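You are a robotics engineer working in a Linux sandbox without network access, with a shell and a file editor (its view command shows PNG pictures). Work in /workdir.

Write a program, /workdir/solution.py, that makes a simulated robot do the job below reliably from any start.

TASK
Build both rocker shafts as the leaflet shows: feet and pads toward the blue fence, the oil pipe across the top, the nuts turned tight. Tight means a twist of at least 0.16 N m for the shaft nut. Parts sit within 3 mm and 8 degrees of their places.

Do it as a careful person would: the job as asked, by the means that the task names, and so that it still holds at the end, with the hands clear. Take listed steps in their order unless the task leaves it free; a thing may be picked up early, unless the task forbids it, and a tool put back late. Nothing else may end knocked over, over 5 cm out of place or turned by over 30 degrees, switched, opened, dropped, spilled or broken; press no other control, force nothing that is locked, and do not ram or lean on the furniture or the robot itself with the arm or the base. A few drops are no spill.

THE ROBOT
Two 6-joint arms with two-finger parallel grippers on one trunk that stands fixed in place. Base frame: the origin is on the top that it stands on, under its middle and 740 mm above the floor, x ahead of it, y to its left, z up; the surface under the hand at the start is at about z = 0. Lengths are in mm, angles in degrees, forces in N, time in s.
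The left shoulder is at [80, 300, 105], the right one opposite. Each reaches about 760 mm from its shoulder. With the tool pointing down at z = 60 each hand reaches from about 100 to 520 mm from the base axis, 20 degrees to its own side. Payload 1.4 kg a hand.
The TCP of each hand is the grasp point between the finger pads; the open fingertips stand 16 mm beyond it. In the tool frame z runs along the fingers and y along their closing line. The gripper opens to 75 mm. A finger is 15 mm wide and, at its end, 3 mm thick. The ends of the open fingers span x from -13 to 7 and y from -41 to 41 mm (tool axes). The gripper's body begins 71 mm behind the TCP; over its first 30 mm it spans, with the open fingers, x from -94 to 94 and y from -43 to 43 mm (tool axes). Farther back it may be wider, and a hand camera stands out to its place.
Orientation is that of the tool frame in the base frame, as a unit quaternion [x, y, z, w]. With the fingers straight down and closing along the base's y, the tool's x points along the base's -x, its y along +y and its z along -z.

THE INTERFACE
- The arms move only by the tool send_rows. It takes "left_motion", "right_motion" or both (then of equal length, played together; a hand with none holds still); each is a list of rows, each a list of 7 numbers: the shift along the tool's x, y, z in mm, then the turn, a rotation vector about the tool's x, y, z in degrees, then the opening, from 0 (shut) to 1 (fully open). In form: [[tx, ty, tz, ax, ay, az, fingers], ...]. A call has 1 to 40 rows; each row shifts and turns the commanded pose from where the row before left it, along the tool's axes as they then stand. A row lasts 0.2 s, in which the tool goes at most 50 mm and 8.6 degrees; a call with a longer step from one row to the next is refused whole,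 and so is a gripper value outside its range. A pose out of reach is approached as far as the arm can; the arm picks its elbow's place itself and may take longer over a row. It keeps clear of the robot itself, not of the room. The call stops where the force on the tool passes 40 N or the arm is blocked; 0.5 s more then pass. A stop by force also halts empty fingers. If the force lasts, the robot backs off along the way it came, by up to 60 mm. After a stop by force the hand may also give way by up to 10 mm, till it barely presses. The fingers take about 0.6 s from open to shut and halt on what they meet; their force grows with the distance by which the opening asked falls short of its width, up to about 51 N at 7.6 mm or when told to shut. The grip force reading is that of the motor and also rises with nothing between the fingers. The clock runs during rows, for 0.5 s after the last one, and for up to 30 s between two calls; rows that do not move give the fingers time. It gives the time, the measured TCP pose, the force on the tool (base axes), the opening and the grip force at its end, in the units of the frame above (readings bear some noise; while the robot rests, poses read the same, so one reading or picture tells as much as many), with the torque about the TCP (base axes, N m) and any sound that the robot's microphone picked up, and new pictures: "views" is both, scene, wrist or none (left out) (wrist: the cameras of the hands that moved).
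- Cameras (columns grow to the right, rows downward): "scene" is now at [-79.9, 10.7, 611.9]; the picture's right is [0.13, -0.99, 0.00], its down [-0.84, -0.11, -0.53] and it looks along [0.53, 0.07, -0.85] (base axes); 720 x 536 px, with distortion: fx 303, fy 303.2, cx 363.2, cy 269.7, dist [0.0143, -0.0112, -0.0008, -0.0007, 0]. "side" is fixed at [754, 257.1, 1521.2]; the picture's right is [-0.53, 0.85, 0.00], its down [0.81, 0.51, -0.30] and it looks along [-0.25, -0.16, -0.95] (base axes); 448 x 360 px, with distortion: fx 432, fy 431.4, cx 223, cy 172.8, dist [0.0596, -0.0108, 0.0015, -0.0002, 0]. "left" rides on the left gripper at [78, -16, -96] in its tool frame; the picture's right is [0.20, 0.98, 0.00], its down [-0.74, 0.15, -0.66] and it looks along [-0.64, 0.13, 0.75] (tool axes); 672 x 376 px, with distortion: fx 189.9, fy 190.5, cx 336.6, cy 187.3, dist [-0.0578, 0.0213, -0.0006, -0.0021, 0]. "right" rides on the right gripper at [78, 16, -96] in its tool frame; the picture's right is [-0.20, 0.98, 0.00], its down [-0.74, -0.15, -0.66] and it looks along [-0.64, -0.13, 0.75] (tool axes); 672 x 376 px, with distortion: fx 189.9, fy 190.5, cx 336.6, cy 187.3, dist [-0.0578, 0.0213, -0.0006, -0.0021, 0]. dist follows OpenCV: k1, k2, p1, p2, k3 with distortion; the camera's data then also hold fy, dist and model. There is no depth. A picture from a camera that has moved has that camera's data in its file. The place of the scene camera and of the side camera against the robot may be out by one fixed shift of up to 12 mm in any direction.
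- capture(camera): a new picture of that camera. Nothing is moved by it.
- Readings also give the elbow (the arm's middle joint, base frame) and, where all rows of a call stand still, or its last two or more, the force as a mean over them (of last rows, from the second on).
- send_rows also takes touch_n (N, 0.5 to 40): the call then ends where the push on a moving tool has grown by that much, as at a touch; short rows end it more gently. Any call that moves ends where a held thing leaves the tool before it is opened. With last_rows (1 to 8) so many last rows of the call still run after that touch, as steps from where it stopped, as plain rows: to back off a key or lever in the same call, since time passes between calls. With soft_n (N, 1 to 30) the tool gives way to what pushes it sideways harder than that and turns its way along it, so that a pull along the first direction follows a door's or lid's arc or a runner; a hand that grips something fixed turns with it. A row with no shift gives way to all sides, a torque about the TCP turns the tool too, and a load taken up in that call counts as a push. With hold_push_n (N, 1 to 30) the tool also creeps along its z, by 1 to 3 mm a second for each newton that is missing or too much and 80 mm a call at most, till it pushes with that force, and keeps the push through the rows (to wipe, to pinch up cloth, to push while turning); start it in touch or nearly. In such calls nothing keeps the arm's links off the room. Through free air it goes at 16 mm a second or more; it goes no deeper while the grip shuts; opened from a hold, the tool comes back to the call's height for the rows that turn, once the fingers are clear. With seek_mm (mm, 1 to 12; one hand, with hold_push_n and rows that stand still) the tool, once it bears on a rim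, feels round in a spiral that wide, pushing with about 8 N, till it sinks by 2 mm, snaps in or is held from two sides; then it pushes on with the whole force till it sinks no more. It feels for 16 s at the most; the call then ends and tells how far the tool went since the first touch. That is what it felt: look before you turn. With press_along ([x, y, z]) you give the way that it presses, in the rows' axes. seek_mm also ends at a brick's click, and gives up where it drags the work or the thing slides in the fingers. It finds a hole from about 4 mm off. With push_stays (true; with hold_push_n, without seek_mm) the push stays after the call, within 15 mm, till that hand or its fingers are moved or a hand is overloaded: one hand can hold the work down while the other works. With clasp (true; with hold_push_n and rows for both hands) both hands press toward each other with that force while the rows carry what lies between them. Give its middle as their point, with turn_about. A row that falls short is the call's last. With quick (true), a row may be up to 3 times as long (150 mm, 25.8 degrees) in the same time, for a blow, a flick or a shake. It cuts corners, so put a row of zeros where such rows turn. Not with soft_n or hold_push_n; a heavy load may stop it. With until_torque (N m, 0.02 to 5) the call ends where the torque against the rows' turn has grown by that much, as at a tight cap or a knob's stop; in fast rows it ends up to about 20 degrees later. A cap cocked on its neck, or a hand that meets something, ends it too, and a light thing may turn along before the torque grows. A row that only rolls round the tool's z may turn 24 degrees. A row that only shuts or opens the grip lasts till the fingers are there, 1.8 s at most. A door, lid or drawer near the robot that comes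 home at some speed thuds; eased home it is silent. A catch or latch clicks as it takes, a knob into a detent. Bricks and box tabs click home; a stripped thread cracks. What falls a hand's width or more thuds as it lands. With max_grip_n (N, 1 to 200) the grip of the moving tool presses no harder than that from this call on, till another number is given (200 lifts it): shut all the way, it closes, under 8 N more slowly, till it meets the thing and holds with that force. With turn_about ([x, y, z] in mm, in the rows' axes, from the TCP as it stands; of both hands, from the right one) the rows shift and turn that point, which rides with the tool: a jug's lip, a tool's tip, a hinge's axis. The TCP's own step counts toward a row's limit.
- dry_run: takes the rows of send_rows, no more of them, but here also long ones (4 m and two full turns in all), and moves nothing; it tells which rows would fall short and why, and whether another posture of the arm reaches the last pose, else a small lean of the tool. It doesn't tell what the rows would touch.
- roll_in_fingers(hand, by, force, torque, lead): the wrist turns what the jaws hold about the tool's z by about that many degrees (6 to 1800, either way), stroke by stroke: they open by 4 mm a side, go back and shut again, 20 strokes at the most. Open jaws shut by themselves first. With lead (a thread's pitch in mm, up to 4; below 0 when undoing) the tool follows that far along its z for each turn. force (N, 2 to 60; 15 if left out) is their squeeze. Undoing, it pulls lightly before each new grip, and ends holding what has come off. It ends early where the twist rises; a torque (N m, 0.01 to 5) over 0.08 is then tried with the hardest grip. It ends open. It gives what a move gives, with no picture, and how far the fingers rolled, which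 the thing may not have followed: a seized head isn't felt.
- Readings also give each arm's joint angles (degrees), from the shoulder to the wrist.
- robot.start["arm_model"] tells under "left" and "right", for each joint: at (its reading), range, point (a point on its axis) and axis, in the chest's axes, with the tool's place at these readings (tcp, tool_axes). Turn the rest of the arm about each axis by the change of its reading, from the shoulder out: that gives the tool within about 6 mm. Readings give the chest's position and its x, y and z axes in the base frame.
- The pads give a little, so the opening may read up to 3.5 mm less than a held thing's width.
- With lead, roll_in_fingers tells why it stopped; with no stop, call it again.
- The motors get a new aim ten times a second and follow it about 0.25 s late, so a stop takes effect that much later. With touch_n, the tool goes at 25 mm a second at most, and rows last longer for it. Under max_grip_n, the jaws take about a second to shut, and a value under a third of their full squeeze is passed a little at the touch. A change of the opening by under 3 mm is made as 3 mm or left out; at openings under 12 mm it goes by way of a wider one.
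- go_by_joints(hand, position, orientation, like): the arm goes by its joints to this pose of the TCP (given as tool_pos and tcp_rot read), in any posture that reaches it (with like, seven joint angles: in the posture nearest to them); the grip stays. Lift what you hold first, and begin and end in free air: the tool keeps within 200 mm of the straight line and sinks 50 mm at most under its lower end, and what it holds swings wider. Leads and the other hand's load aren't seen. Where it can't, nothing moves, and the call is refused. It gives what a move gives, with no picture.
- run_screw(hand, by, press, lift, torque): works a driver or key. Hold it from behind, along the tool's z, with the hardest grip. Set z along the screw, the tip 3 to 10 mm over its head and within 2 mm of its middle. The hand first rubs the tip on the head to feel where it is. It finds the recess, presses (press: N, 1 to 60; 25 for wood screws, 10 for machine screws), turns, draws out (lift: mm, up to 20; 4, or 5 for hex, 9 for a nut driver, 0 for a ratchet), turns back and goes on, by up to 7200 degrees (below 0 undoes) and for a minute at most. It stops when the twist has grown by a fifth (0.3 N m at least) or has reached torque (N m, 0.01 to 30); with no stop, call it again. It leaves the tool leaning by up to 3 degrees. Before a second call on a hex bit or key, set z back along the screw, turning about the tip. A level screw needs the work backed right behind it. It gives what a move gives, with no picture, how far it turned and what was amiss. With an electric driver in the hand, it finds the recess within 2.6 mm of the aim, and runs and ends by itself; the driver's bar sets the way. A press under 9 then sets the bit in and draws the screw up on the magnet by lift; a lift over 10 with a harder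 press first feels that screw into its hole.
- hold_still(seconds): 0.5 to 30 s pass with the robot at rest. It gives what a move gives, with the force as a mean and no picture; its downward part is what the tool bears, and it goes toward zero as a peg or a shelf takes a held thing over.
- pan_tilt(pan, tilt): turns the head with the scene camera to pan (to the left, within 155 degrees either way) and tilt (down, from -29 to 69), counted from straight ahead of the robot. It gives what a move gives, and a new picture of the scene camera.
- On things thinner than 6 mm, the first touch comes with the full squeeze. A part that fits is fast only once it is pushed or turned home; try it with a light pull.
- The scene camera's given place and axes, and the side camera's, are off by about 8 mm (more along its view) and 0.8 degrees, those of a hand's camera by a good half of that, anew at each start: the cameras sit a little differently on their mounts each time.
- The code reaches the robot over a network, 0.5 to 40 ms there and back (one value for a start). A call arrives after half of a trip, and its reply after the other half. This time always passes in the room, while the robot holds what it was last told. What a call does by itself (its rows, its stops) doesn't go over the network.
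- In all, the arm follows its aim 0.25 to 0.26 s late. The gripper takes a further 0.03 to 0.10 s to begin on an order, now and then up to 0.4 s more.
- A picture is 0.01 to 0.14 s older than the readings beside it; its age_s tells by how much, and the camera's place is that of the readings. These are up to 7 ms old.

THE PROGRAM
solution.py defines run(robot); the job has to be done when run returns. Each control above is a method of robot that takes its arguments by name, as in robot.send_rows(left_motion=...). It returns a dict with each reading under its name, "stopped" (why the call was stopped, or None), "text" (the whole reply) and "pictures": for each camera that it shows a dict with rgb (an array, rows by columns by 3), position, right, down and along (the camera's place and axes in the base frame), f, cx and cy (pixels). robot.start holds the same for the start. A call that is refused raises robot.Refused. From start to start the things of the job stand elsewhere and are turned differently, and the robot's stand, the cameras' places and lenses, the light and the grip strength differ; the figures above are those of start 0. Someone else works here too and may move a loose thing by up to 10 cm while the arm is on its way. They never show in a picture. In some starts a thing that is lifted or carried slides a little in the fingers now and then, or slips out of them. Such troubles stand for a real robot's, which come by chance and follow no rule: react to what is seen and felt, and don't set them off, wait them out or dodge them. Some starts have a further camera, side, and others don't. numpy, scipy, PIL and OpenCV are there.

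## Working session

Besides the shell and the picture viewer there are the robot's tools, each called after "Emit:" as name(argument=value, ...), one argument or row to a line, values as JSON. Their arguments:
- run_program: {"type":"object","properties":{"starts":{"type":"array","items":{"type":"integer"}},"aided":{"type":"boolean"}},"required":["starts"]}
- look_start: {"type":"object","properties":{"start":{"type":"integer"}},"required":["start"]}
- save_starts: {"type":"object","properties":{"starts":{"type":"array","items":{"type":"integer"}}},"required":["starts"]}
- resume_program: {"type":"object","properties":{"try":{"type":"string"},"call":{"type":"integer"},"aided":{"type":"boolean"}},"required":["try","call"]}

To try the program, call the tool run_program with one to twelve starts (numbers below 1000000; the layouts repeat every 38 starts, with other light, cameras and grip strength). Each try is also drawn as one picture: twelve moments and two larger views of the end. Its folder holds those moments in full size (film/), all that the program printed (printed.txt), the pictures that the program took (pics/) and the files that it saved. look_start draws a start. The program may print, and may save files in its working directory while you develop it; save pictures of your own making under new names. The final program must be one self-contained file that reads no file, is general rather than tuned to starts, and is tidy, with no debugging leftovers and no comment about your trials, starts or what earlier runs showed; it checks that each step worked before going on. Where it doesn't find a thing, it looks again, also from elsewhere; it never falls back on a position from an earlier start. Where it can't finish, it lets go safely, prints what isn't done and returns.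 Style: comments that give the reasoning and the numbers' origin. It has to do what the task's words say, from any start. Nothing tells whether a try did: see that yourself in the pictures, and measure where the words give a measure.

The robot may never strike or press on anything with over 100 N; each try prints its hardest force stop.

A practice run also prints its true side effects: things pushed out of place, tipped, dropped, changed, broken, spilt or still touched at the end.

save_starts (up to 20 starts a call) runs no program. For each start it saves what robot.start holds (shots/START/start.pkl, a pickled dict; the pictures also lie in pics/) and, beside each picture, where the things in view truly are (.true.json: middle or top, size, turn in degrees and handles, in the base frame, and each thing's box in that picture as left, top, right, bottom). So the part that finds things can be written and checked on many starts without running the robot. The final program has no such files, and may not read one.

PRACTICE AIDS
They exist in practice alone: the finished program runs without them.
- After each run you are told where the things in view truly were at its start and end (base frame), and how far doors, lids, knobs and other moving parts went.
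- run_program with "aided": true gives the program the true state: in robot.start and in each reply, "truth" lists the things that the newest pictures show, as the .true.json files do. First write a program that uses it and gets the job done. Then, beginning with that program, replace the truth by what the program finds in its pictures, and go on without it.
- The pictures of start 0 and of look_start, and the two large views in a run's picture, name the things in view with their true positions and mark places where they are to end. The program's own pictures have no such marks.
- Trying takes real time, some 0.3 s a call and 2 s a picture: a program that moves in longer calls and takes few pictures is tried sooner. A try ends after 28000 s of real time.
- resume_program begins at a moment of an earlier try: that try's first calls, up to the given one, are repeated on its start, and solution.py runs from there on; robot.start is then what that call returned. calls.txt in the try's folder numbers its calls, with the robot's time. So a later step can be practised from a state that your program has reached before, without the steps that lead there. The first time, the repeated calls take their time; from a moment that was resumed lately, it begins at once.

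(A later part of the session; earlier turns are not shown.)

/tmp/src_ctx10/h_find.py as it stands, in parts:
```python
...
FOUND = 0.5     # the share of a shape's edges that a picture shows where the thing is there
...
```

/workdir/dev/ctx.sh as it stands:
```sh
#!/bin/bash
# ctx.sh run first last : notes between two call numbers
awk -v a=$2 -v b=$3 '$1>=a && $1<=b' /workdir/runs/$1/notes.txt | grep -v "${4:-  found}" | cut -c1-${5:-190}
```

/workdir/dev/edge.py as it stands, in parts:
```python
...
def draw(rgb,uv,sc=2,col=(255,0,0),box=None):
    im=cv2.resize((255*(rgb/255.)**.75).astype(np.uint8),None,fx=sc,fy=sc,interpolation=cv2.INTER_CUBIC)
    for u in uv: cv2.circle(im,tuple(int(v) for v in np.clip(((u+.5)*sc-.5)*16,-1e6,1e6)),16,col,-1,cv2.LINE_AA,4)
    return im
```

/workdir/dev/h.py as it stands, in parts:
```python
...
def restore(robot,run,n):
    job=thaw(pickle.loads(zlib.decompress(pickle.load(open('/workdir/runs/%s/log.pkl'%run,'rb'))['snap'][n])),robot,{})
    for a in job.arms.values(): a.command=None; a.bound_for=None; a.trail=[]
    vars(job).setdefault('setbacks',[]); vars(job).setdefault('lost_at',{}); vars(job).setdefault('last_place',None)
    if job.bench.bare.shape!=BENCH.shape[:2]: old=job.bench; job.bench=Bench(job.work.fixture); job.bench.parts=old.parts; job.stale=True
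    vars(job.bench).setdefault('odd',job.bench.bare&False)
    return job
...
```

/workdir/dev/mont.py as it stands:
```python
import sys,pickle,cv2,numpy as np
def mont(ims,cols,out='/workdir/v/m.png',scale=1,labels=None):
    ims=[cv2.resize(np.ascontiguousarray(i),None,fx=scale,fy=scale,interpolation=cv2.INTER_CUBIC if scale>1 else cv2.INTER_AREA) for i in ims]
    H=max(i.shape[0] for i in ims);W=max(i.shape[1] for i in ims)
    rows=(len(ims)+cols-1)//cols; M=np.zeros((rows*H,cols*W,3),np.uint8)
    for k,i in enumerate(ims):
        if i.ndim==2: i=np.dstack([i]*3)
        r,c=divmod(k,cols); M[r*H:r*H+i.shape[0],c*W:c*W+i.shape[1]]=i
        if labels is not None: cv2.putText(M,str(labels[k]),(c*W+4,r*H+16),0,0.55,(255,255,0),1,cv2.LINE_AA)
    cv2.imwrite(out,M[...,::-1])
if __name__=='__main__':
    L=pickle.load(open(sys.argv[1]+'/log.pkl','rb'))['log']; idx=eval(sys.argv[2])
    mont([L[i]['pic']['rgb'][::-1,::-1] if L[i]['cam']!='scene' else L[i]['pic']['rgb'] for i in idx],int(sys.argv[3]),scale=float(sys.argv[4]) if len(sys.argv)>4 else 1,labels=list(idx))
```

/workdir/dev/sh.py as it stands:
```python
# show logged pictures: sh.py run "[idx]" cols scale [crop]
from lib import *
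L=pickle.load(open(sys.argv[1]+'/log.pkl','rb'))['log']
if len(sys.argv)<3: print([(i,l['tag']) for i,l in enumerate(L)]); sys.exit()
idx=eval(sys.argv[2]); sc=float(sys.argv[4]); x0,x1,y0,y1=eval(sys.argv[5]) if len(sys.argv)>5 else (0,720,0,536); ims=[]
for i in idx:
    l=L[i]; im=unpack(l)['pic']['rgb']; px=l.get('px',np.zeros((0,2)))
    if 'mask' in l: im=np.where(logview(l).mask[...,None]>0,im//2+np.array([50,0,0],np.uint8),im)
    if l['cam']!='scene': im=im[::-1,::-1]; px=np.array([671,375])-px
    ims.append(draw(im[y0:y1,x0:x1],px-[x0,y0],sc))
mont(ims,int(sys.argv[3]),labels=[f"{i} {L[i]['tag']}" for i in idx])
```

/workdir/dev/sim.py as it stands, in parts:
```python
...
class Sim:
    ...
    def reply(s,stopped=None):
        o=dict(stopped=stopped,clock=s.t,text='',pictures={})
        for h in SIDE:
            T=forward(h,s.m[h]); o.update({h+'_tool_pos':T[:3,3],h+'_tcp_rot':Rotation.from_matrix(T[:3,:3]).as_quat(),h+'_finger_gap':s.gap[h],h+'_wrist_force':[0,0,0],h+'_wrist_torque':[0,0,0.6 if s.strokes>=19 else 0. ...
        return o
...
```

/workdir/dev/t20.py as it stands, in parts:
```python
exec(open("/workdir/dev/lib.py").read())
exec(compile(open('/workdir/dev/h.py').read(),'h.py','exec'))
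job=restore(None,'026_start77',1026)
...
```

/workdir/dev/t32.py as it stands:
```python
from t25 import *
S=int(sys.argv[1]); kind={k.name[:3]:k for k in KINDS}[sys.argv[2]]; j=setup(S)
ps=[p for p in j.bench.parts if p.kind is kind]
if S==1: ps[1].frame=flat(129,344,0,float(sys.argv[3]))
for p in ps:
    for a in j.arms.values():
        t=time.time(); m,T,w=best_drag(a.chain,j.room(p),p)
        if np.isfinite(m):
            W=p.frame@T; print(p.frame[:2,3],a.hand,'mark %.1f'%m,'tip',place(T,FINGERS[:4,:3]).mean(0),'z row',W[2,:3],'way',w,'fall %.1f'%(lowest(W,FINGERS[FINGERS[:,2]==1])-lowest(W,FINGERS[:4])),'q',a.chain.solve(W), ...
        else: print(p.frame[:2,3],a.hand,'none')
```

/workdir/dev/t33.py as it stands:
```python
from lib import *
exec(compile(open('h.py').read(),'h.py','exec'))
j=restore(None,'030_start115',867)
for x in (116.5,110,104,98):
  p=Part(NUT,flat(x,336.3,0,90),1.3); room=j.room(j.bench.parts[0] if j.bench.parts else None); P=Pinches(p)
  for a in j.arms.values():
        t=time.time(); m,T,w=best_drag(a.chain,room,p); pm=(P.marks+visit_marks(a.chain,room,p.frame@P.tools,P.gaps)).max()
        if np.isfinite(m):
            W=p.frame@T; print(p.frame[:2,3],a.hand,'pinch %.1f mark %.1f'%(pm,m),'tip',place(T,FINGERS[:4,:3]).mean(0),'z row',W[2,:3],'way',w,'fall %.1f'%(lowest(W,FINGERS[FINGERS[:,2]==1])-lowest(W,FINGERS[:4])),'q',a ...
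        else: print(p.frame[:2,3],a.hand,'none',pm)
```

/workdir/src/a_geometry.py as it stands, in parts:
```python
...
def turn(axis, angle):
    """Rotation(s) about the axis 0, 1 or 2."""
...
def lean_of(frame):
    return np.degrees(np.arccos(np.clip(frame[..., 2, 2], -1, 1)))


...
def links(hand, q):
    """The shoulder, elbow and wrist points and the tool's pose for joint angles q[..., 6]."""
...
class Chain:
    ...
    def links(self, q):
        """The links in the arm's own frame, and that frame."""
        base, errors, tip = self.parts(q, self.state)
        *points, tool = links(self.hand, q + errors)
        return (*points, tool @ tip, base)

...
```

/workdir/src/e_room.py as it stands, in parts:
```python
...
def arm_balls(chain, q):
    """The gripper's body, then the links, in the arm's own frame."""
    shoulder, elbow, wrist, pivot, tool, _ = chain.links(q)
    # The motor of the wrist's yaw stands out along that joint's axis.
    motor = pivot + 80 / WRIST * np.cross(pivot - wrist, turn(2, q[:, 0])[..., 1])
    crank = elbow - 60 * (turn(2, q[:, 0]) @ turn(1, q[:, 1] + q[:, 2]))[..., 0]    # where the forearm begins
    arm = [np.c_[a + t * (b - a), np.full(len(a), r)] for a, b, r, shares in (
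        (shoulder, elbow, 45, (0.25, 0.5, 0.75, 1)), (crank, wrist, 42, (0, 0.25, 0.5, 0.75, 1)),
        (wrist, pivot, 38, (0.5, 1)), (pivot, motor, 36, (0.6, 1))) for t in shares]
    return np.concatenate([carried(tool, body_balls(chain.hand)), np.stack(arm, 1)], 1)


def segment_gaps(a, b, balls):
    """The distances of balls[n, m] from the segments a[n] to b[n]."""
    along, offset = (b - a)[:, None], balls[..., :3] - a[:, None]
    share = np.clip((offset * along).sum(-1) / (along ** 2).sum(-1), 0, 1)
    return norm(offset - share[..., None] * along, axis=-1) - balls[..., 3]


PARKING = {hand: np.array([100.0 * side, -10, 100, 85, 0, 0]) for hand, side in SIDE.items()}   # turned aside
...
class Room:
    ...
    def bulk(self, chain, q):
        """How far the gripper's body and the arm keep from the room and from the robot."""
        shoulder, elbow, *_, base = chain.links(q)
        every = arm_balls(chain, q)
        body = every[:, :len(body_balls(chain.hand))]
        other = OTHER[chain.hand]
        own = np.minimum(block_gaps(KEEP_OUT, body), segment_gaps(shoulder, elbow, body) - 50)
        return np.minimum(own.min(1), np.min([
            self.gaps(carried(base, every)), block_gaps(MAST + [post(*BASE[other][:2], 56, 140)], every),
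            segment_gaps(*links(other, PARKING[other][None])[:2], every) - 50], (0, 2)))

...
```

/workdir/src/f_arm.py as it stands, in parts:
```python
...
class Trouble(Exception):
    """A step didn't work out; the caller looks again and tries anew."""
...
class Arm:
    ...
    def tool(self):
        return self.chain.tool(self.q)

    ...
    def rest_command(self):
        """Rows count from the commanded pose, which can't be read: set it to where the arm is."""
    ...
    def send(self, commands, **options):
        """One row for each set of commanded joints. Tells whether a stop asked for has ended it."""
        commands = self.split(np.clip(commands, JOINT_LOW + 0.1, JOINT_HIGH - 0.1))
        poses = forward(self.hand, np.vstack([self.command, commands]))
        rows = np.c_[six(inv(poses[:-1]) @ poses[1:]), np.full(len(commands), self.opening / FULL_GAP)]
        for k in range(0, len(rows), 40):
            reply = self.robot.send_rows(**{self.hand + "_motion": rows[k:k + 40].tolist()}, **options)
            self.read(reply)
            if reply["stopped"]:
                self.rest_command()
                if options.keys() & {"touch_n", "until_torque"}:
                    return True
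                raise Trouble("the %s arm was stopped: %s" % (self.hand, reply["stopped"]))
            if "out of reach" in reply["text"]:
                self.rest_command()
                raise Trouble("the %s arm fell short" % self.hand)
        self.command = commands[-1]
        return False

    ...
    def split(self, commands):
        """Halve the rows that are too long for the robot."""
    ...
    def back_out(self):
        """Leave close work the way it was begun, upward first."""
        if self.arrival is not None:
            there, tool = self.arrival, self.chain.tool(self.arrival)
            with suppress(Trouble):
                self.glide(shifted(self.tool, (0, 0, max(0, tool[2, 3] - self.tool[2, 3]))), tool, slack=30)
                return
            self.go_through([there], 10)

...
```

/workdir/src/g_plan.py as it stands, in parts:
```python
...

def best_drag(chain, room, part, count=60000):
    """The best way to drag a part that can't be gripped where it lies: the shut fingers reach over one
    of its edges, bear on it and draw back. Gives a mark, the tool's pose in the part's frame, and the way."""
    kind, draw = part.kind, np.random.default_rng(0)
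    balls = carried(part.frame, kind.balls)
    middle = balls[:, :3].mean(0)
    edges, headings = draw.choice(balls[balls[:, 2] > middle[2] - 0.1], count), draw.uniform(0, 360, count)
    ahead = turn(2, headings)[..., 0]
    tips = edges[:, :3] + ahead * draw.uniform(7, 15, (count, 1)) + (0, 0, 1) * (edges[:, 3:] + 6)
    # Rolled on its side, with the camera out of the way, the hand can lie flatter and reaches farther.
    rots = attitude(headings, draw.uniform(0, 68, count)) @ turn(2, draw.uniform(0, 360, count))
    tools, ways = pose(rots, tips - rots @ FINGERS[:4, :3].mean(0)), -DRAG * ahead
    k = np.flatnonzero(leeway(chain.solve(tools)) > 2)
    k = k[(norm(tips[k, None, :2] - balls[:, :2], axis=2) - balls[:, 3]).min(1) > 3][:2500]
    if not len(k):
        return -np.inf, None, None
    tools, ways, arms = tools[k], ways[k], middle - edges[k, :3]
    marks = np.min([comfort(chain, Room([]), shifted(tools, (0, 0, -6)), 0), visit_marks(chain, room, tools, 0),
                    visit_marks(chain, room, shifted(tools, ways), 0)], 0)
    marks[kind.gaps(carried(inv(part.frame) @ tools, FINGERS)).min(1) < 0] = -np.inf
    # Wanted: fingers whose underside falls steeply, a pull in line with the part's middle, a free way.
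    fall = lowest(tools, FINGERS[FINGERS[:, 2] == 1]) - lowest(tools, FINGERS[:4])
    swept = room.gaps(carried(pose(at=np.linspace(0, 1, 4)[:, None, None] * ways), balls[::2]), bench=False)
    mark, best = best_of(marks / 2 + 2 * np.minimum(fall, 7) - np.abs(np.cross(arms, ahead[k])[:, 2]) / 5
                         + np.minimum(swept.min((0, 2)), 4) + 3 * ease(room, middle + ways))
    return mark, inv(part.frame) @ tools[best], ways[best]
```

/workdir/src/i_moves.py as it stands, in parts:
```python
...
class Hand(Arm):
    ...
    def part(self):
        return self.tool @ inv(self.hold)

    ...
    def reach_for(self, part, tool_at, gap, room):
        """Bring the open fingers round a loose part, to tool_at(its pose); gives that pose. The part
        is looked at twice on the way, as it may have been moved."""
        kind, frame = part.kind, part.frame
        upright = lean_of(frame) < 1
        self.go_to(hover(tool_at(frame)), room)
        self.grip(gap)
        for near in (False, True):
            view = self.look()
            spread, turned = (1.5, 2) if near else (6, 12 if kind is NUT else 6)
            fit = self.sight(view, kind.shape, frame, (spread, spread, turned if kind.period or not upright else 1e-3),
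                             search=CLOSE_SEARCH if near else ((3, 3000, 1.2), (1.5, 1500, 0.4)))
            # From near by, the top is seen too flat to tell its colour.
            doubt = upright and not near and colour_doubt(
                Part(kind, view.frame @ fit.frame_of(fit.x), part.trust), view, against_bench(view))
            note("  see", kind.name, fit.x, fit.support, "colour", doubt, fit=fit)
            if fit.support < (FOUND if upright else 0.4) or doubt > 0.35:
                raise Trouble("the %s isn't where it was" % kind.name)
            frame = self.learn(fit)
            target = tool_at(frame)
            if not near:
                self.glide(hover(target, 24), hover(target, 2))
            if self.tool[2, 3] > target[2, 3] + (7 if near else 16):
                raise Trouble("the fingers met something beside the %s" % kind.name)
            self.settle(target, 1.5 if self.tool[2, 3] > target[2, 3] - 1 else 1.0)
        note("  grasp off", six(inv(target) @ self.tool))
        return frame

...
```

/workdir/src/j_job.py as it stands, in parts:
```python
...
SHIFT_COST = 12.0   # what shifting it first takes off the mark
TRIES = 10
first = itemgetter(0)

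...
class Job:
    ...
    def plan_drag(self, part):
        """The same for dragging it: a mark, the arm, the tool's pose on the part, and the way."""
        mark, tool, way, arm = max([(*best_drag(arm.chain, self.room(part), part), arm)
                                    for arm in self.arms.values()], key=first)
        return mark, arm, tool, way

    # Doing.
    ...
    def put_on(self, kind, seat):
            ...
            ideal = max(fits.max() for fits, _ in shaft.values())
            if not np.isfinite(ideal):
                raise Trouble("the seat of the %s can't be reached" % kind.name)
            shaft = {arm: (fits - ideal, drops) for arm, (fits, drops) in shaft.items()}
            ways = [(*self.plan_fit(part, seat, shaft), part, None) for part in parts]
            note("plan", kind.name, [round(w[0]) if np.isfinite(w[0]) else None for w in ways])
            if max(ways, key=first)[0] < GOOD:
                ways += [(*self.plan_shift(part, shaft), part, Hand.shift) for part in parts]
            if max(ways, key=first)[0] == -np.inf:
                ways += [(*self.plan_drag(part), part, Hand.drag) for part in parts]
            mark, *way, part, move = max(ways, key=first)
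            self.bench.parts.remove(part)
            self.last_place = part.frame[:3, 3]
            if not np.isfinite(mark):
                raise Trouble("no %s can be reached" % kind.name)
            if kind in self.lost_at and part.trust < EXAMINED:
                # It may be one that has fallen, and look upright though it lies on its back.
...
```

```bash
cd /workdir/dev; ./px <<'EOF'
cut('src/g_plan.py','    edges, headings = draw.choice','    # Rolled on its side','''    # The tips go beyond an outer edge or into a bore: x, y, the top's height, and how far on at least and most.
    hooks = [(x, y, z + size, 7, 15) for x, y, z, size in balls if z > middle[2] - 0.1]
    if lean_of(part.frame) < 1:
        hooks += [(*(part.frame @ (x, 0, kind.height, 1))[:3], 0, bore - 5) for x, bore in kind.bores] * len(hooks)
    edges, headings = draw.choice(hooks, count), draw.uniform(0, 360, count)
    ahead = turn(2, headings)[..., 0]
    tips = edges[:, :3] + ahead * draw.uniform(edges[:, 3:4], edges[:, 4:]) + (0, 0, 6)
''')
sub('src/g_plan.py','.min(1) > 3][:2500]','.min(1) > 2.5][:4000]')
EOF
export OMP_NUM_THREADS=1; python t33.py;  python t32.py 11 inl & python t32.py 19 exh; wait
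```

```text
[116.5 336.3] left none -inf
[116.5 336.3] right pinch -inf mark 16.0 tip [ 0.4  0.1 21. ] z row [-0.8  0.2 -0.6] way [ 15.3 -58.   -0. ] fall 7.5 q [ 76.5  56.3  55.5  21.8 -22.   -2.1] 0.8s
[110.  336.3] left none -inf
[110.  336.3] right pinch -inf mark 17.2 tip [ 0.3  0.2 21. ] z row [-0.7  0.4 -0.6] way [ 26.2 -54.   -0. ] fall 7.0 q [ 74.6  63.3  42.2  31.7 -32.1  -1.9] 0.8s
[104.  336.3] left none -inf
[104.  336.3] right pinch -inf mark 16.6 tip [ 0.3  0.2 21. ] z row [-0.7  0.4 -0.6] way [ 26.2 -54.   -0. ] fall 7.0 q [ 75.2  62.5  43.7  30.7 -31.7  -1.4] 0.8s
[ 98.  336.3] left none -inf
[ 98.  336.3] right none -inf
[782.5 581.1] left mark -7.2 tip [-36.2  14.9  21. ] z row [-0.1  0.9 -0.4] way [-58.8 -12.1  -0. ] fall 3.8 q [22.8 73.4 39.1  3.1 10.  90.3] 0.2s
[782.5 581.1] right none
[331.4 606.1] left mark 40.1 tip [-9.6 16.4 22. ] z row [-0.1 -0.4 -0.9] way [-60.    0.4  -0. ] fall 11.5 q [ 57.4  32.7  84.7  49.2  19.7 -17.1] 2.4s
[331.4 606.1] right none
[753. 333.] left mark 13.7 tip [-0.3  1.5 22. ] z row [-0.1 -0.7 -0.7] way [-59.1 -10.3  -0. ] fall 7.5 q [  5.6  64.6  41.6  26.   -3.1 -81.8] 0.6s
[753. 333.] right none
[575.5 520.9] left mark 27.6 tip [-56.2  14.7  21. ] z row [ 0.1 -0.6 -0.8] way [-52.6 -28.9  -0. ] fall 8.3 q [ 27.8  44.9  76.6  17.6  -0.6 -98.6] 1.8s
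[575.5 520.9] right none
```

```bash
cd /workdir/dev; ./px <<'EOF'
sub('src/g_plan.py','def best_drag(chain, room, part, count=60000):','def best_drag(chain, room, part, count=200000):')
sub('src/i_moves.py','if fit.support < (FOUND if upright else 0.4) or doubt > 0.35:','if fit.support < (FOUND if upright and not near else 0.4) or doubt > 0.35:')
sub('dev/h.py','a.bound_for=None; a.trail=[]','a.bound_for=None; a.trail=[]; a.arrival=None')
EOF
echo "RESUME=('030_start133',398); UPTO=10" > /tmp/a.py; ./mk2.sh h.py /tmp/a.py; grep -n "FOUND =" ../src/*
```

```text
../src/h_find.py:7:FOUND = 0.5     # the share of a shape's edges that a picture shows where the thing is there
```

Emit:
resume_program(
  try="030_start133",
  call=398,
)

```text
start 133: the program ran to its end; ended at 1248 s after 137 calls; force stops 1, the hardest at 40 N; side effects: none; picture: runs/031_start133/film.png
truly, at the start (base frame, mm): shaft pedestal middle [483.0, 23.0, 11.0], turned 76.0 degrees; thrust washer middle [370.0, 16.0, 14.0], turned -135.0 degrees; inlet rocker middle [525.0, 393.0, 8.0], turned -23.0 degrees; spacer sleeve middle [135.0, -54.0, 12.0], turned -63.0 degrees; inlet rocker middle [313.0, 273.0, 8.0], turned 73.0 degrees; thrust washer middle [326.0, -28.0, 14.0], turned -135.0 degrees; shaft pedestal middle [110.0, 108.0, 11.0], turned 177.0 degrees; shaft pedestal middle [426.0, -98.0, 11.0], turned -163.0 degrees; thrust washer middle [282.0, -71.0, 14.0], turned -135.0 degrees; exhaust rocker middle [754.0, 337.0, 8.0], turned -90.0 degrees; spacer sleeve middle [91.0, 9.0, 12.0], turned -78.0 degrees; exhaust rocker middle [579.0, 523.0, 8.0], turned -135.0 degrees; thrust washer middle [238.0, -115.0, 14.0], turned -135.0 degrees;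 shaft pedestal middle [205.0, 314.0, 11.0], turned 83.0 degrees; oil pipe middle [579.0, 120.0, 12.0], turned -126.0 degrees; shaft nut middle [489.0, 113.0, 8.0], turned -155.0 degrees
truly, at the end (base frame, mm): shaft pedestal middle [390.0, 155.0, 51.0], turned -134.0 degrees; thrust washer middle [478.0, 251.0, 64.0], turned -150.0 degrees; inlet rocker middle [483.0, 256.0, 114.0], turned -134.0 degrees; spacer sleeve middle [477.0, 251.0, 94.0], turned -5.0 degrees; inlet rocker middle [484.0, 255.0, 74.0], turned -143.0 degrees; thrust washer middle [326.0, -28.0, 14.0], turned -135.0 degrees; shaft pedestal middle [110.0, 108.0, 11.0], turned 177.0 degrees; shaft pedestal middle [481.0, 247.0, 51.0], turned -135.0 degrees; thrust washer middle [282.0, -71.0, 14.0], turned -135.0 degrees; exhaust rocker middle [389.0, 161.0, 114.0], turned -135.0 degrees; spacer sleeve middle [386.0, 159.0, 94.0], turned 11.0 degrees; exhaust rocker middle [389.0, 161.0, 74.0], turned -144.0 degrees; thrust washer middle [385.0, 159.0, 64.0], turned -121.0 degrees; shaft pedestal middle [205.0, 314.0, 11.0], turned 83.0 degrees; oil pipe middle [579.0, 120.0, 12.0], turned -126.0 degrees; shaft nut middle [489.0, 113.0, 8.0], turned -155.0 degrees
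Trying again, as the left arm was stopped: stopped in row 2 (left hand): the force on the tool passed its limit at 40 N (the readings are from after the stop); the commanded pose is now the measured one.
Trying again, as the fingers met something beside the exhaust rocker.
Stopped, as enough. Not fitted: washer, washer, pedestal, pedestal, pipe, nut, nut.
```

```bash
cd /workdir/dev; ./ctx.sh 031_start133 398 600 "fixture\|lookout\|  found" 220 | head -70
```

```text
 402 p0     see exhaust rocker [  0.   -0.1   0.3  -0.    0.   -0.  -17.9  -3.9  -0.8] 0.80 colour 0.00
 405 p1     see exhaust rocker [ 0.1  0.1  0.3 -0.   0.  -0.  -0.8  0.4 -0.6] 0.77 colour False
 405 p1     grasp off [ 1.2  0.4  0.9 -0.1 -0.3 -0.5]
 406 p1     dragged [-51.2  -5.1  17. ] [ 8.9 -0.1  0.6]
 412 p3   examine exhaust rocker [721.4 333.9   0. ] 66.42 at [723.8 328.3  -0. ] lean 0.00 yaw -90.30 [8. 0. 0.]
 412 p3   plan exhaust rocker [None]
 412 p3     shift 3.88 left [723.8 328.3] lean 0.00 tool [ 0.5  0.2 -0.8] at [ 2.8 -5.4 24.6] skew [ 10.1  -3.7 -11.4] gap 70.00 to [443.4 378.    0. ] lean 0.00
 415 p4     see exhaust rocker [-0.6 -0.2  0.7  0.  -0.   0.   2.7  1.   0.2] 0.77 colour 0.00
 418 p4   STOP stopped in row 2 (left hand): the force on the tool passed its limit at 40 N (the readings are from after the stop); the commanded pose is now the measured one
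 419 p4   TROUBLE the left arm was stopped: stopped in row 2 (left hand): the force on the tool passed its limit at 40 N (the readings are from after the stop); the commanded pose is now the measured one
 442 p11  examine exhaust rocker [714.4 340.    0. ] 70.00 at [720.8 330.3  -0. ] lean 0.00 yaw -89.08 [8.3 0.  0. ]
 442 p11  plan exhaust rocker [None]
 442 p11    shift 1.04 left [720.8 330.3] lean 0.00 tool [ 0.5  0.2 -0.8] at [ 2.8 -5.4 24.6] skew [ 10.1  -3.7 -11.4] gap 70.00 to [ 134.  -110.5    0. ] lean 0.00
 445 p12    see exhaust rocker [-0.6 -0.3  0.7  0.1 -0.   0.   6.7 -0.8 -0.9] 0.78 colour 0.00
 446 p12  TROUBLE the fingers met something beside the exhaust rocker
 469 p19  examine exhaust rocker [713.5 340.4   0. ] 69.28 at [725.  330.1   0. ] lean 0.00 yaw -91.96 [8.2 0.  0. ]
 469 p19  plan exhaust rocker [None]
 469 p19    shift 16.64 left [725.  330.1] lean 0.00 DRAG [-0.7 -0.2 -0.7] [-9.3 -8.  32.9] [-57.6  16.6  -0. ]
 472 p20    see exhaust rocker [-0.1 -0.  -0.2 -0.   0.  -0.   1.5 -0.9  1.5] 0.80 colour 0.00
 477 p21    see exhaust rocker [-0.1 -0.1 -0.1 -0.   0.   0.   0.3  0.3  0.1] 0.80 colour False
 477 p21    grasp off [ 0.7 -0.3 -0.7  0.2  0.1 -0.1]
 478 p21    dragged [-46.7  14.8  16.7] [8.9 0.7 2.1]
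 484 p23  examine exhaust rocker [680.7 347.3   0. ] 67.43 at [684.  345.3  -0. ] lean 0.00 yaw -87.66 [8. 0. 0.]
 484 p23  plan exhaust rocker [None]
 484 p23    shift 15.64 left [684.  345.3] lean 0.00 tool [-0.6 -0.2 -0.8] at [ 3.2 -5.4 22.6] skew [ 10.8  -3.9 -11.1] gap 46.00 to [422.5 433.    0. ] lean 0.00
 487 p24    see exhaust rocker [ 0.1  0.   0.  -0.   0.   0.   4.   1.9  1.8] 0.79 colour 0.00
 490 p25    see exhaust rocker [ 0.3  0.3  0.  -0.   0.   0.   1.8  0.5 -0.2] 0.75 colour False
 491 p25    grasp off [ 0.4  0.4 -1.3 -0.3  0.1  0. ]
 492 p25    gap 34.10
 496 p25    set down [ 0.3  2.8  2.3  1.1  0.1 -0.3]
 503 p27  examine exhaust rocker [427.3 431.3   0. ] 61.17 at [423.3 430.3   0. ] lean 0.00 yaw -158.92 [7.4 0.  0. ]
 503 p27  plan exhaust rocker [24]
 503 p27    chosen 23.50 left [423.3 430.3] pitch 30 heading 155.00 to [398.4 160.4] -135.12 drop 0.00
 506 p28    see exhaust rocker [ 0.1 -0.   0.2 -0.   0.   0.   0.8 -0.4 -0.1] 0.81 colour 0.00
 508 p29    see exhaust rocker [-0.  -0.  -0.1 -0.  -0.   0.   0.1  0.1  0.3] 0.76 colour False
 509 p29    grasp off [-0.6 -0.3 -0.8  0.2 -0.1  0.3]
 510 p29    gap 33.00
 512 p30    load [ 0.4 -0.  -0.3 -0.  -0.3 -0.4] 0.76 18.86 slid [-0. -0.  0. -0.  0.  0.] 0.76 19.01
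 514 p31    load [ 0.2 -0.1 -0.1 -0.  -0.2  0.7] 0.74 17.95 slid [ 0.1 -0.1 -0.1 -0.  -0.1  0. ] 0.73 17.70
 520 p32    load [ 0.1 -0.  -0.1 -0.  -0.3 -0.3] 0.64 9.71 slid [ 0.1 -0.  -0.1 -0.  -0.  -0.1] 0.63 9.81
 524 p32    entry [ -0.3   1.  124.2  -0.4   0.5  -0.4] [ 5.6 -2.4  1.1]
 525 p32    down 106.00 [ -2.    0.4 106.1   0.4   0.1   0.1] [ 4.2 -2.9  1.4]
 531 p33    seated exhaust rocker 106.00 [-0.2 -0.3 -0.5 -0.7] 0.68 65 colour 0.00
 531 p33  SNAP 531 10 clock [1238.0]
```

```bash
cd /workdir/dev; export OMP_NUM_THREADS=1; cat calls.py; python calls.py ../runs/031_start133 412 422 | cut -c1-220; python calls.py ../runs/031_start133 443 448 | cut -c1-220; python sh.py ../runs/031_start133 "[4,12,20,21]" 2 1.0 "(0,672,0,376)"
```

```text
from lib import *
C=pickle.load(open(sys.argv[1]+'/log.pkl','rb'))['calls']
a,b=(int(sys.argv[2]),int(sys.argv[3])) if len(sys.argv)>2 else (0,9999)
import re
for c in C:
    if not a<=c['n']<=b or c['name']=='capture': continue
    o=c['out']; extra=[l for l in o['text'].split('\n') if not re.match(r'(left_|right_|clock|chest|head)',l)]
    s=f"{c['n']} {c['name'][:4]} t={o['clock']}"
    if 'cmds' in c: s+=f" {c['h'][0]} n={len(c['cmds'])} lag {np.round(c['cmds'][-1]-c['motors'],1)} q {np.round(c['motors']).astype(int)} F {o[c['h']+'_wrist_force']}"
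    print(s,' | '.join(extra)[:400])
413 send t=932.8 l n=24 lag [-0.2  1.5 -1.   1.3 -0.8  0.5] q [ -8  64  34  57 -25 115] F [1.6, 0.6, 1.2] left joints allow a turn about the tool's z of: [0.0, -10.0]
414 send t=933.9 l n=2 lag [-0.2  1.6 -1.3  1.3 -0.8  0.5] q [ -8  64  34  57 -25 115] F [-6.9, 1.9, -0.2] left joints allow a turn about the tool's z of: [0.0, -10.0]
416 send t=936.5 l n=9 lag [ 0.4  2.3  0.5 -0.7 -0.5  0.4] q [ -7  70  28  54 -25 115] F [-2.3, -0.2, 2.2] left joints allow a turn about the tool's z of: [0.0, 0.0] | the left forearm leant on something, up to 8 N
417 send t=937.6 l n=3 lag [ 0.3  4.4 -2.6  0.1  0.4  0.4] q [ -7  70  27  56 -25 115] F [-23.4, 2.9, 0.6] left joints allow a turn about the tool's z of: [0.0, 0.0] | the left forearm leant on something, up to 20 N
418 send t=938.6 left joints allow a turn about the tool's z of: [0.0, 0.0] | the left forearm leant on something, up to 30 N | stops so far: 1, the hardest at 40 N | stopped in row 2 (left hand): the force on the tool p
419 go_b t=939.3 l n=3 lag [ 0.3  6.3 -4.4 -1.1  0.7  0.2] q [ -7  70  27  56 -25 115] F [7.0, -1.8, 1.1] stops so far: 1, the hardest at 40 N
420 go_b t=940.1 the left forearm leant on something, up to 4 N | stops so far: 1, the hardest at 40 N
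421 send t=941.0 l n=2 lag [ 0.   1.1 -0.1  0.2  0.   0. ] q [ -7  69  27  56 -25 115] F [-9.1, 1.8, 0.1] left joints allow a turn about the tool's z of: [0.0, 0.0] | stops so far: 1, the hardest at 40 N
422 send t=944.6 l n=15 lag [ 0.1 -1.9  1.4 -1.3  0.5 -0.7] q [ -7  63  31  58 -25 115] F [10.2, -3.0, 0.8] left joints allow a turn about the tool's z of: [0.0, -10.0] | stops so far: 1, the hardest at 40 N
443 send t=1026.9 l n=21 lag [-0.1  1.7 -1.7  1.2 -0.9  0.6] q [ -8  63  35  57 -26 114] F [-11.8, 2.6, -1.3] left joints allow a turn about the tool's z of: [0.0, -10.0] | stops so far: 1, the hardest at 40 N
444 send t=1028.0 l n=2 lag [-0.1  1.   0.2  0.2 -0.7  0.5] q [ -8  64  33  58 -26 114] F [-10.4, 2.5, -0.2] left joints allow a turn about the tool's z of: [0.0, -10.0] | stops so far: 1, the hardest at 40 N
446 send t=1030.8 l n=10 lag [ 0.5  3.4 -3.2 -0.   0.6  0.4] q [ -7  69  28  54 -25 115] F [-32.4, 4.1, -2.4] left joints allow a turn about the tool's z of: [0.0, 0.0] | the left forearm leant on something, up to 12 N |
447 go_b t=1031.6 the left forearm leant on something, up to 12 N | stops so far: 1, the hardest at 40 N
448 send t=1032.5 l n=2 lag [ 0.1 -1.1  1.3 -1.   0.1  0.2] q [ -7  70  27  55 -25 115] F [8.8, -1.5, 1.1] left joints allow a turn about the tool's z of: [0.0, 0.0] | stops so far: 1, the hardest at 40 N
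```

View /workdir/v/m.png

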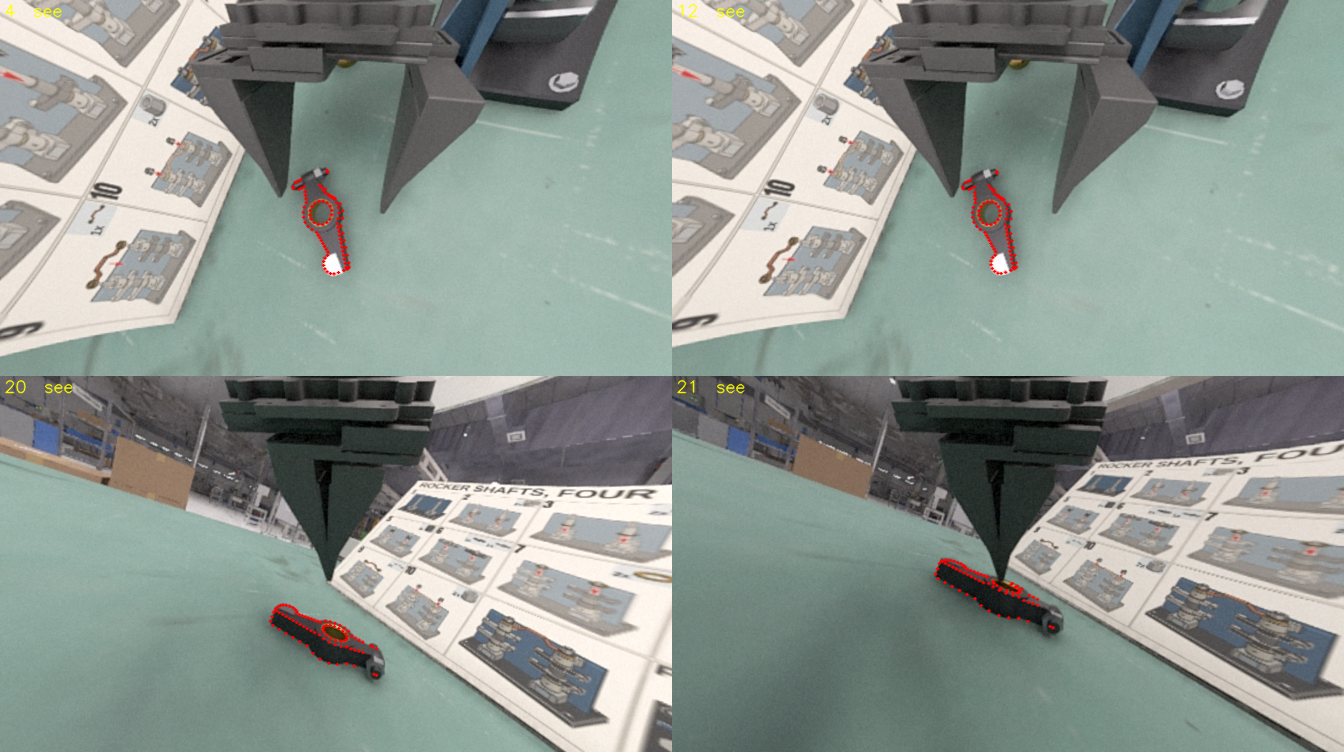

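```bash
cd /workdir/dev; export OMP_NUM_THREADS=1; cat > t35.py <<'EOF'
from lib import *
import re,collections
kinds=collections.Counter()
for run in sorted(glob.glob('../runs/0*_start*/log.pkl')):
    if run[8:11]<(sys.argv[1] if len(sys.argv)>1 else '020'): continue
    try: C=pickle.load(open(run,'rb'))['calls']
    except Exception as e: continue
    for c in C:
        for l in c['out'].get('text','').split('\n'):
            if not re.match(r'(left_|right_|clock|chest|head|left joints|right joints|stops so far)',l): kinds[re.sub(r'-?[\d.]+','#',l)[:150]]+=1
            if 'leant' in l: print(run[8:-8],c['n'],l,c.get('h'),np.round(c.get('motors',0)))
for k,v in kinds.most_common(40): print(v,k)
EOF
python t35.py
```

```text
030_start115 920 the left upper arm leant on something, up to 4 N right [ 74.  53.  72.   3. -44. -95.]
030_start115 960 the left upper arm leant on something, up to 7 N right [ 74.  52.  73.   4. -44. -94.]
030_start115 1000 the left upper arm leant on something, up to 4 N right [ 74.  52.  69.  15. -44. -90.]
030_start115 1032 the left upper arm leant on something, up to 5 N right [ 74.  49.  77.   3. -45. -94.]
030_start115 1068 the left upper arm leant on something, up to 4 N right [ 74.  51.  75.   3. -43. -93.]
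030_start115 1139 the left upper arm leant on something, up to 4 N right [ 74.  51.  70.  13. -44. -89.]
030_start115 1177 the left upper arm leant on something, up to 7 N right [ 75.  51.  70.  15. -42. -88.]
030_start115 1208 the left upper arm leant on something, up to 8 N right [  74.   51.   71.   13.  -47. -104.]
031_start133 416 the left forearm leant on something, up to 8 N left [ -7.  70.  28.  54. -25. 115.]
031_start133 417 the left forearm leant on something, up to 20 N left [ -7.  70.  27.  56. -25. 115.]
031_start133 418 the left forearm leant on something, up to 30 N None 0
031_start133 420 the left forearm leant on something, up to 4 N None 0
031_start133 446 the left forearm leant on something, up to 12 N left [ -7.  69.  28.  54. -25. 115.]
031_start133 447 the left forearm leant on something, up to 12 N None 0
4567 taken
34 stopped in row # (left hand): the torque grew by the amount asked; the commanded pose is now the measured one
27 left hand out of reach, approached as far as the arm can: row # (row #: the arm would meet the robot's body; short by # mm and # degrees)
12 right hand out of reach, approached as far as the arm can: row # (row #: the arm would meet the robot's body; short by # mm and # degrees)
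11 stopped in row # (right hand): the torque grew by the amount asked; the commanded pose is now the measured one
8 the left upper arm leant on something, up to # N
6 stopped in row # (right hand): the held thing left the tool; the commanded pose is now the measured one
6 the left forearm leant on something, up to # N
4 stopped in row # (left hand): the held thing left the tool; the commanded pose is now the measured one
2 left hand out of reach, approached as far as the arm can: row # (row #: joint # at its end (# is at the shoulder); short by # mm and # degrees)
2 stopped in row # (right hand): the force on the tool passed its limit at # N (the readings are from after the stop); the commanded pose is now the mea
1 left hand out of reach, approached as far as the arm can: row # (row #: the arm can't take that pose from this posture; short by # mm and # degrees)
1 right hand out of reach, approached as far as the arm can: row # (row #: the arm would meet the other arm; short by # mm and # degrees)
1 left hand out of reach, approached as far as the arm can: row # (row #: the arm would meet the other arm; short by # mm and # degrees)
1 stopped in row # (left hand): the force on the tool passed its limit at # N (the readings are from after the stop); the commanded pose is now the meas
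```

```bash
cd /workdir/dev; ./px <<'EOF'
sub('src/e_room.py','''(crank, wrist, 42, (0, 0.25, 0.5, 0.75, 1)),
''','''(crank, wrist, 42, (0, 0.25, 0.5, 0.75, 1)),
        (elbow, wrist, 42, (0.17, 0.33, 0.5, 0.67, 0.83)),
''')
sub('src/e_room.py','segment_gaps(*links(other, PARKING[other][None])[:2], every) - 50]','segment_gaps(*links(other, PARKING[other][None])[:2], every) - 54]')
sub('src/f_arm.py','''            if "out of reach" in reply["text"]:
                self.rest_command()
                raise Trouble("the %s arm fell short" % self.hand)
''','''            for words, what in (("out of reach", "fell short"), ("leant on", "touched something")):
                if words in reply["text"]:
                    self.rest_command()
                    raise Trouble("the %s arm %s" % (self.hand, what))
''')
sub('src/f_arm.py','max(0, tool[2, 3] - self.tool[2, 3]))), tool, slack=30)','np.clip(tool[2, 3] - self.tool[2, 3], 0, 20))), tool, slack=30)')
f='src/j_job.py'
sub(f,'''        return mark, arm, tool, way
''','''        # It doesn't right a part that has tipped over, so for that it is the last resort.
        return min(mark / 4, POOR) - lean_of(part.frame), arm, tool, way
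''')
sub(f,'if max(ways, key=first)[0] == -np.inf:','if max(ways, key=first)[0] < POOR:')
sub(f,'TRIES = 10\n','POOR = 4.0          # a mark under which it is rather dragged\nTRIES = 10\n')
EOF
echo "RESUME=('030_start115',867)" > /tmp/a.py; ./mk2.sh h.py /tmp/a.py
```

```text
(no output)
```

Emit:
resume_program(
  try="030_start115",
  call=867,
)

```text
start 115: the program ran to its end; ended at 2606 s after 326 calls; force stops 0; side effects: none; picture: runs/032_start115/film.png
truly, at the start (base frame, mm): shaft pedestal middle [263.0, 140.0, 11.0], turned 119.0 degrees; thrust washer middle [450.0, -127.0, 14.0], turned -90.0 degrees; inlet rocker middle [271.0, 421.0, 8.0], turned -134.0 degrees; spacer sleeve middle [117.0, -102.0, 12.0], turned 88.0 degrees; inlet rocker middle [526.0, 52.0, 8.0], turned 22.0 degrees; thrust washer middle [450.0, -189.0, 14.0], turned -90.0 degrees; shaft pedestal middle [347.0, -238.0, 11.0], turned -149.0 degrees; shaft pedestal middle [234.0, -265.0, 11.0], turned -22.0 degrees; thrust washer middle [450.0, -251.0, 14.0], turned -90.0 degrees; exhaust rocker middle [126.0, 75.0, 8.0], turned 126.0 degrees; spacer sleeve middle [659.0, -108.0, 12.0], turned 68.0 degrees; exhaust rocker middle [290.0, 287.0, 8.0], turned 167.0 degrees; thrust washer middle [450.0, -313.0, 14.0], turned -90.0 degrees; shaft pedestal middle [605.0, -270.0, 11.0], turned -88.0 degrees; oil pipe middle [264.0, -35.0, 12.0], turned 70.0 degrees; shaft nut middle [490.0, -49.0, 8.0], turned 14.0 degrees
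truly, at the end (base frame, mm): shaft pedestal middle [366.0, 115.0, 137.0], turned -91.0 degrees; thrust washer middle [360.0, 115.0, 124.0], turned -59.0 degrees; inlet rocker middle [361.0, 124.0, 74.0], turned -87.0 degrees; spacer sleeve middle [360.0, 115.0, 94.0], turned -124.0 degrees; inlet rocker middle [361.0, 124.0, 114.0], turned -90.0 degrees; thrust washer middle [360.0, 115.0, 64.0], turned -135.0 degrees; shaft pedestal middle [366.0, 115.0, 51.0], turned -90.0 degrees; shaft pedestal middle [366.0, -15.0, 137.0], turned -92.0 degrees; thrust washer middle [360.0, -15.0, 124.0], turned -120.0 degrees; exhaust rocker middle [361.0, -11.0, 74.0], turned -90.0 degrees; spacer sleeve middle [360.0, -15.0, 94.0], turned 50.0 degrees; exhaust rocker middle [361.0, -11.0, 114.0], turned -90.0 degrees; shaft pedestal middle [366.0, -15.0, 51.0], turned -89.0 degrees; oil pipe middle [359.0, 51.0, 161.0], turned 90.0 degrees; shaft nut middle [360.0, 115.0, 166.0], turned 59.0 degrees; shaft nut middle [360.0, -15.0, 166.0], turned -77.0 degrees
Trying again, as the right arm touched something.
Trying again, as the right arm fell short.
Trying again, as the fingers met something beside the nut.
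A nut is tight, at 0.54 N m.
```

```bash
cd /workdir/dev; export OMP_NUM_THREADS=1; ./ctx.sh 032_start115 867 1100 "fixture\|lookout\|  found\|stroke" 200 | head -60; python t35.py 032 | head
```

```text
 871 p0   survey [('nut', 1, 0, 1)]
 873 p1   survey [('nut', 1, 0, 1)]
 875 p2   survey []
 875 p2   plan nut [None]
 875 p2     shift 4.00 right [116.8 336.4] lean 0.00 DRAG [-0.7  0.3 -0.6] [ -2.4 -10.   30.9] [ 18.9 -56.9  -0. ]
 880 p2   TROUBLE the right arm touched something
 902 p9   examine nut [140. 300.   0.] 32.11 at [117.  337.3   0. ] lean 0.00 yaw 151.07 [7.6 0.  0. ]
 902 p9   plan nut [None]
 902 p9     shift 4.00 right [117.  337.3] lean 0.00 DRAG [-0.8  0.2 -0.6] [-7.8  6.9 30.6] [ 18.2 -57.2  -0. ]
 907 p9   TROUBLE the right arm fell short
 929 p16  examine nut [140. 300.   0.] 19.62 at [116.9 336.6   0. ] lean 0.00 yaw 152.07 [7.2 0.  0. ]
 929 p16  plan nut [None]
 929 p16    shift 3.56 right [116.9 336.6] lean 0.00 DRAG [-0.7  0.6 -0.5] [-9.8  6.1 29.4] [ 26.9 -53.6  -0. ]
 935 p17    see nut [ 0.   0.1 -0.  -0.   0.   0.   2.2  3.6  1.9] 0.67 colour 0.00
 936 p17  TROUBLE the fingers met something beside the nut
 959 p24  examine nut [135. 295.   0.] 8.00
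 959 p24  survey [('nut', 1, 0, 1)]
 961 p25  survey []
 961 p25  plan nut [None]
 965 p27  examine nut [116.6 337.3   0. ] 34.27 at [116.7 337.4   0. ] lean 0.00 yaw 92.51 [7.3 0.  0. ]
 965 p27  plan nut [None]
 965 p27    shift 2.96 right [116.7 337.4] lean 0.00 DRAG [-0.8  0.2 -0.6] [-10.   -3.1  30.6] [ 18.2 -57.2  -0. ]
 971 p28    see nut [-0.2  0.1 -0.2 -0.  -0.  -0.   1.6  2.3 -1.9] 0.68 colour 0.00
 977 p29    see nut [ 0.1 -0.1 -0.2  0.  -0.  -0.  -0.4  0.9  0. ] 0.66 colour False
 981 p29    grasp off [ 0.5  0.3 -0.6 -0.4  0.2  0.3]
 982 p29    dragged [ 18.3 -49.3  14.8] [2.5 8.  1.7]
 988 p31  examine nut [132.4 294.9   0. ] 28.64 at [136.  287.4   0. ] lean 0.00 yaw -87.89 [6.5 0.  0. ]
 988 p31  plan nut [None]
 988 p31    shift 13.89 right [136.  287.4] lean 0.00 tool [-0.7 -0.  -0.7] at [ 6.1  3.4 17.9] skew [ 0.   0.  -0.9] gap 42.00 to [260.5 -46.4   0. ] lean 0.00
 991 p32    see nut [-0.1  0.  -0.1 -0.  -0.   0.  -0.4  1.1 -0.1] 0.67 colour 0.00
 994 p33    see nut [-0.  -0.1 -0.1 -0.  -0.   0.  -0.4  0.  -0.1] 0.71 colour False
 994 p33    grasp off [ 0.1  0.8  0.8 -0.2  0.1 -0.1]
 995 p33    gap 20.90
 999 p33    set down [-2.9 -1.4  0.5 -0.1  0.6  0.1]
1007 p35  examine nut [262.1 -43.7   0. ] 31.67 at [262.2 -45.    0. ] lean 0.00 yaw 93.01 [6.9 0.  0. ]
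1007 p35  plan nut [25]
1007 p35    chosen 25.00 left [262.2 -45. ] pitch 25 heading -0.00 to [351.1 -19.3] -29.47 drop 0.00
1013 p36    see nut [ 0.1 -0.   0.2 -0.   0.   0.  -0.  -1.  -2.5] 0.73 colour 0.00
1016 p37    see nut [ 0.   0.   0.1 -0.   0.   0.  -0.2  0.1 -0.1] 0.68 colour False
1016 p37    grasp off [ 0.7  0.5 -0.2  0.1 -0.2  0.1]
1017 p37    gap 18.30
1019 p38    load [ 0.3 -0.1 -0.3 -0.  -0.   0. ] 0.72 8.65 slid [-0. -0.  0.  0. -0.  0.] 0.74 9.15
1021 p39    load [ 0.1  0.  -0.  -0.   0.   0. ] 0.65 6.70 slid [-0.3  0.   0.2 -0.   0.1  0.1] 0.65 6.56
1023 p40    load [ 0.1 -0.   0.1 -0.   0.  -0. ] 0.60 5.09 slid [-0.3 -0.   0.3 -0.   0.  -0.1] 0.59 4.90
1024 p40    entry [  2.2   0.1 170.   -0.1  -1.1  -0.3] [ 4.1 -6.9  5.2]
1029 p41    seated nut 164.00 [ 0.2 -0.1  5.5  0.4] 0.59 53 colour 0.00
1029 p41    swing right 26.49 40 [185.  75.]
1034 p42    seated nut 164.00 [0.3 0.6 5.9 3.5] 0.72 53 colour 0.00
1041 p43    seated nut 169.40 [-0.   0.2  0.1  9.1] 0.73 54 colour 0.10
1050 p43  STOP stopped in row 4 (right hand): the torque grew by the amount asked; the commanded pose is now the measured one
1054 p44    seated nut 168.86 [ -0.1  -0.2  -1.4 -22. ] 0.70 53 colour 0.00
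1065 p45    seated nut 166.41 [-0.1  0.2  1.3 20.1] 0.70 51 colour 0.09
1086 p46    seated nut 165.59 [-0.2  0.1 -0.6  2.2] 0.70 54 colour 0.14
032_start115 879 the left upper arm leant on something, up to 4 N None 0
032_start115 906 the left upper arm leant on something, up to 5 N None 0
43 taken
2 the left upper arm leant on something, up to # N
2 stopped in row # (right hand): the torque grew by the amount asked; the commanded pose is now the measured one
1 right hand out of reach, approached as far as the arm can: row # (row #: the arm would meet the other arm; short by # mm and # degrees)
```

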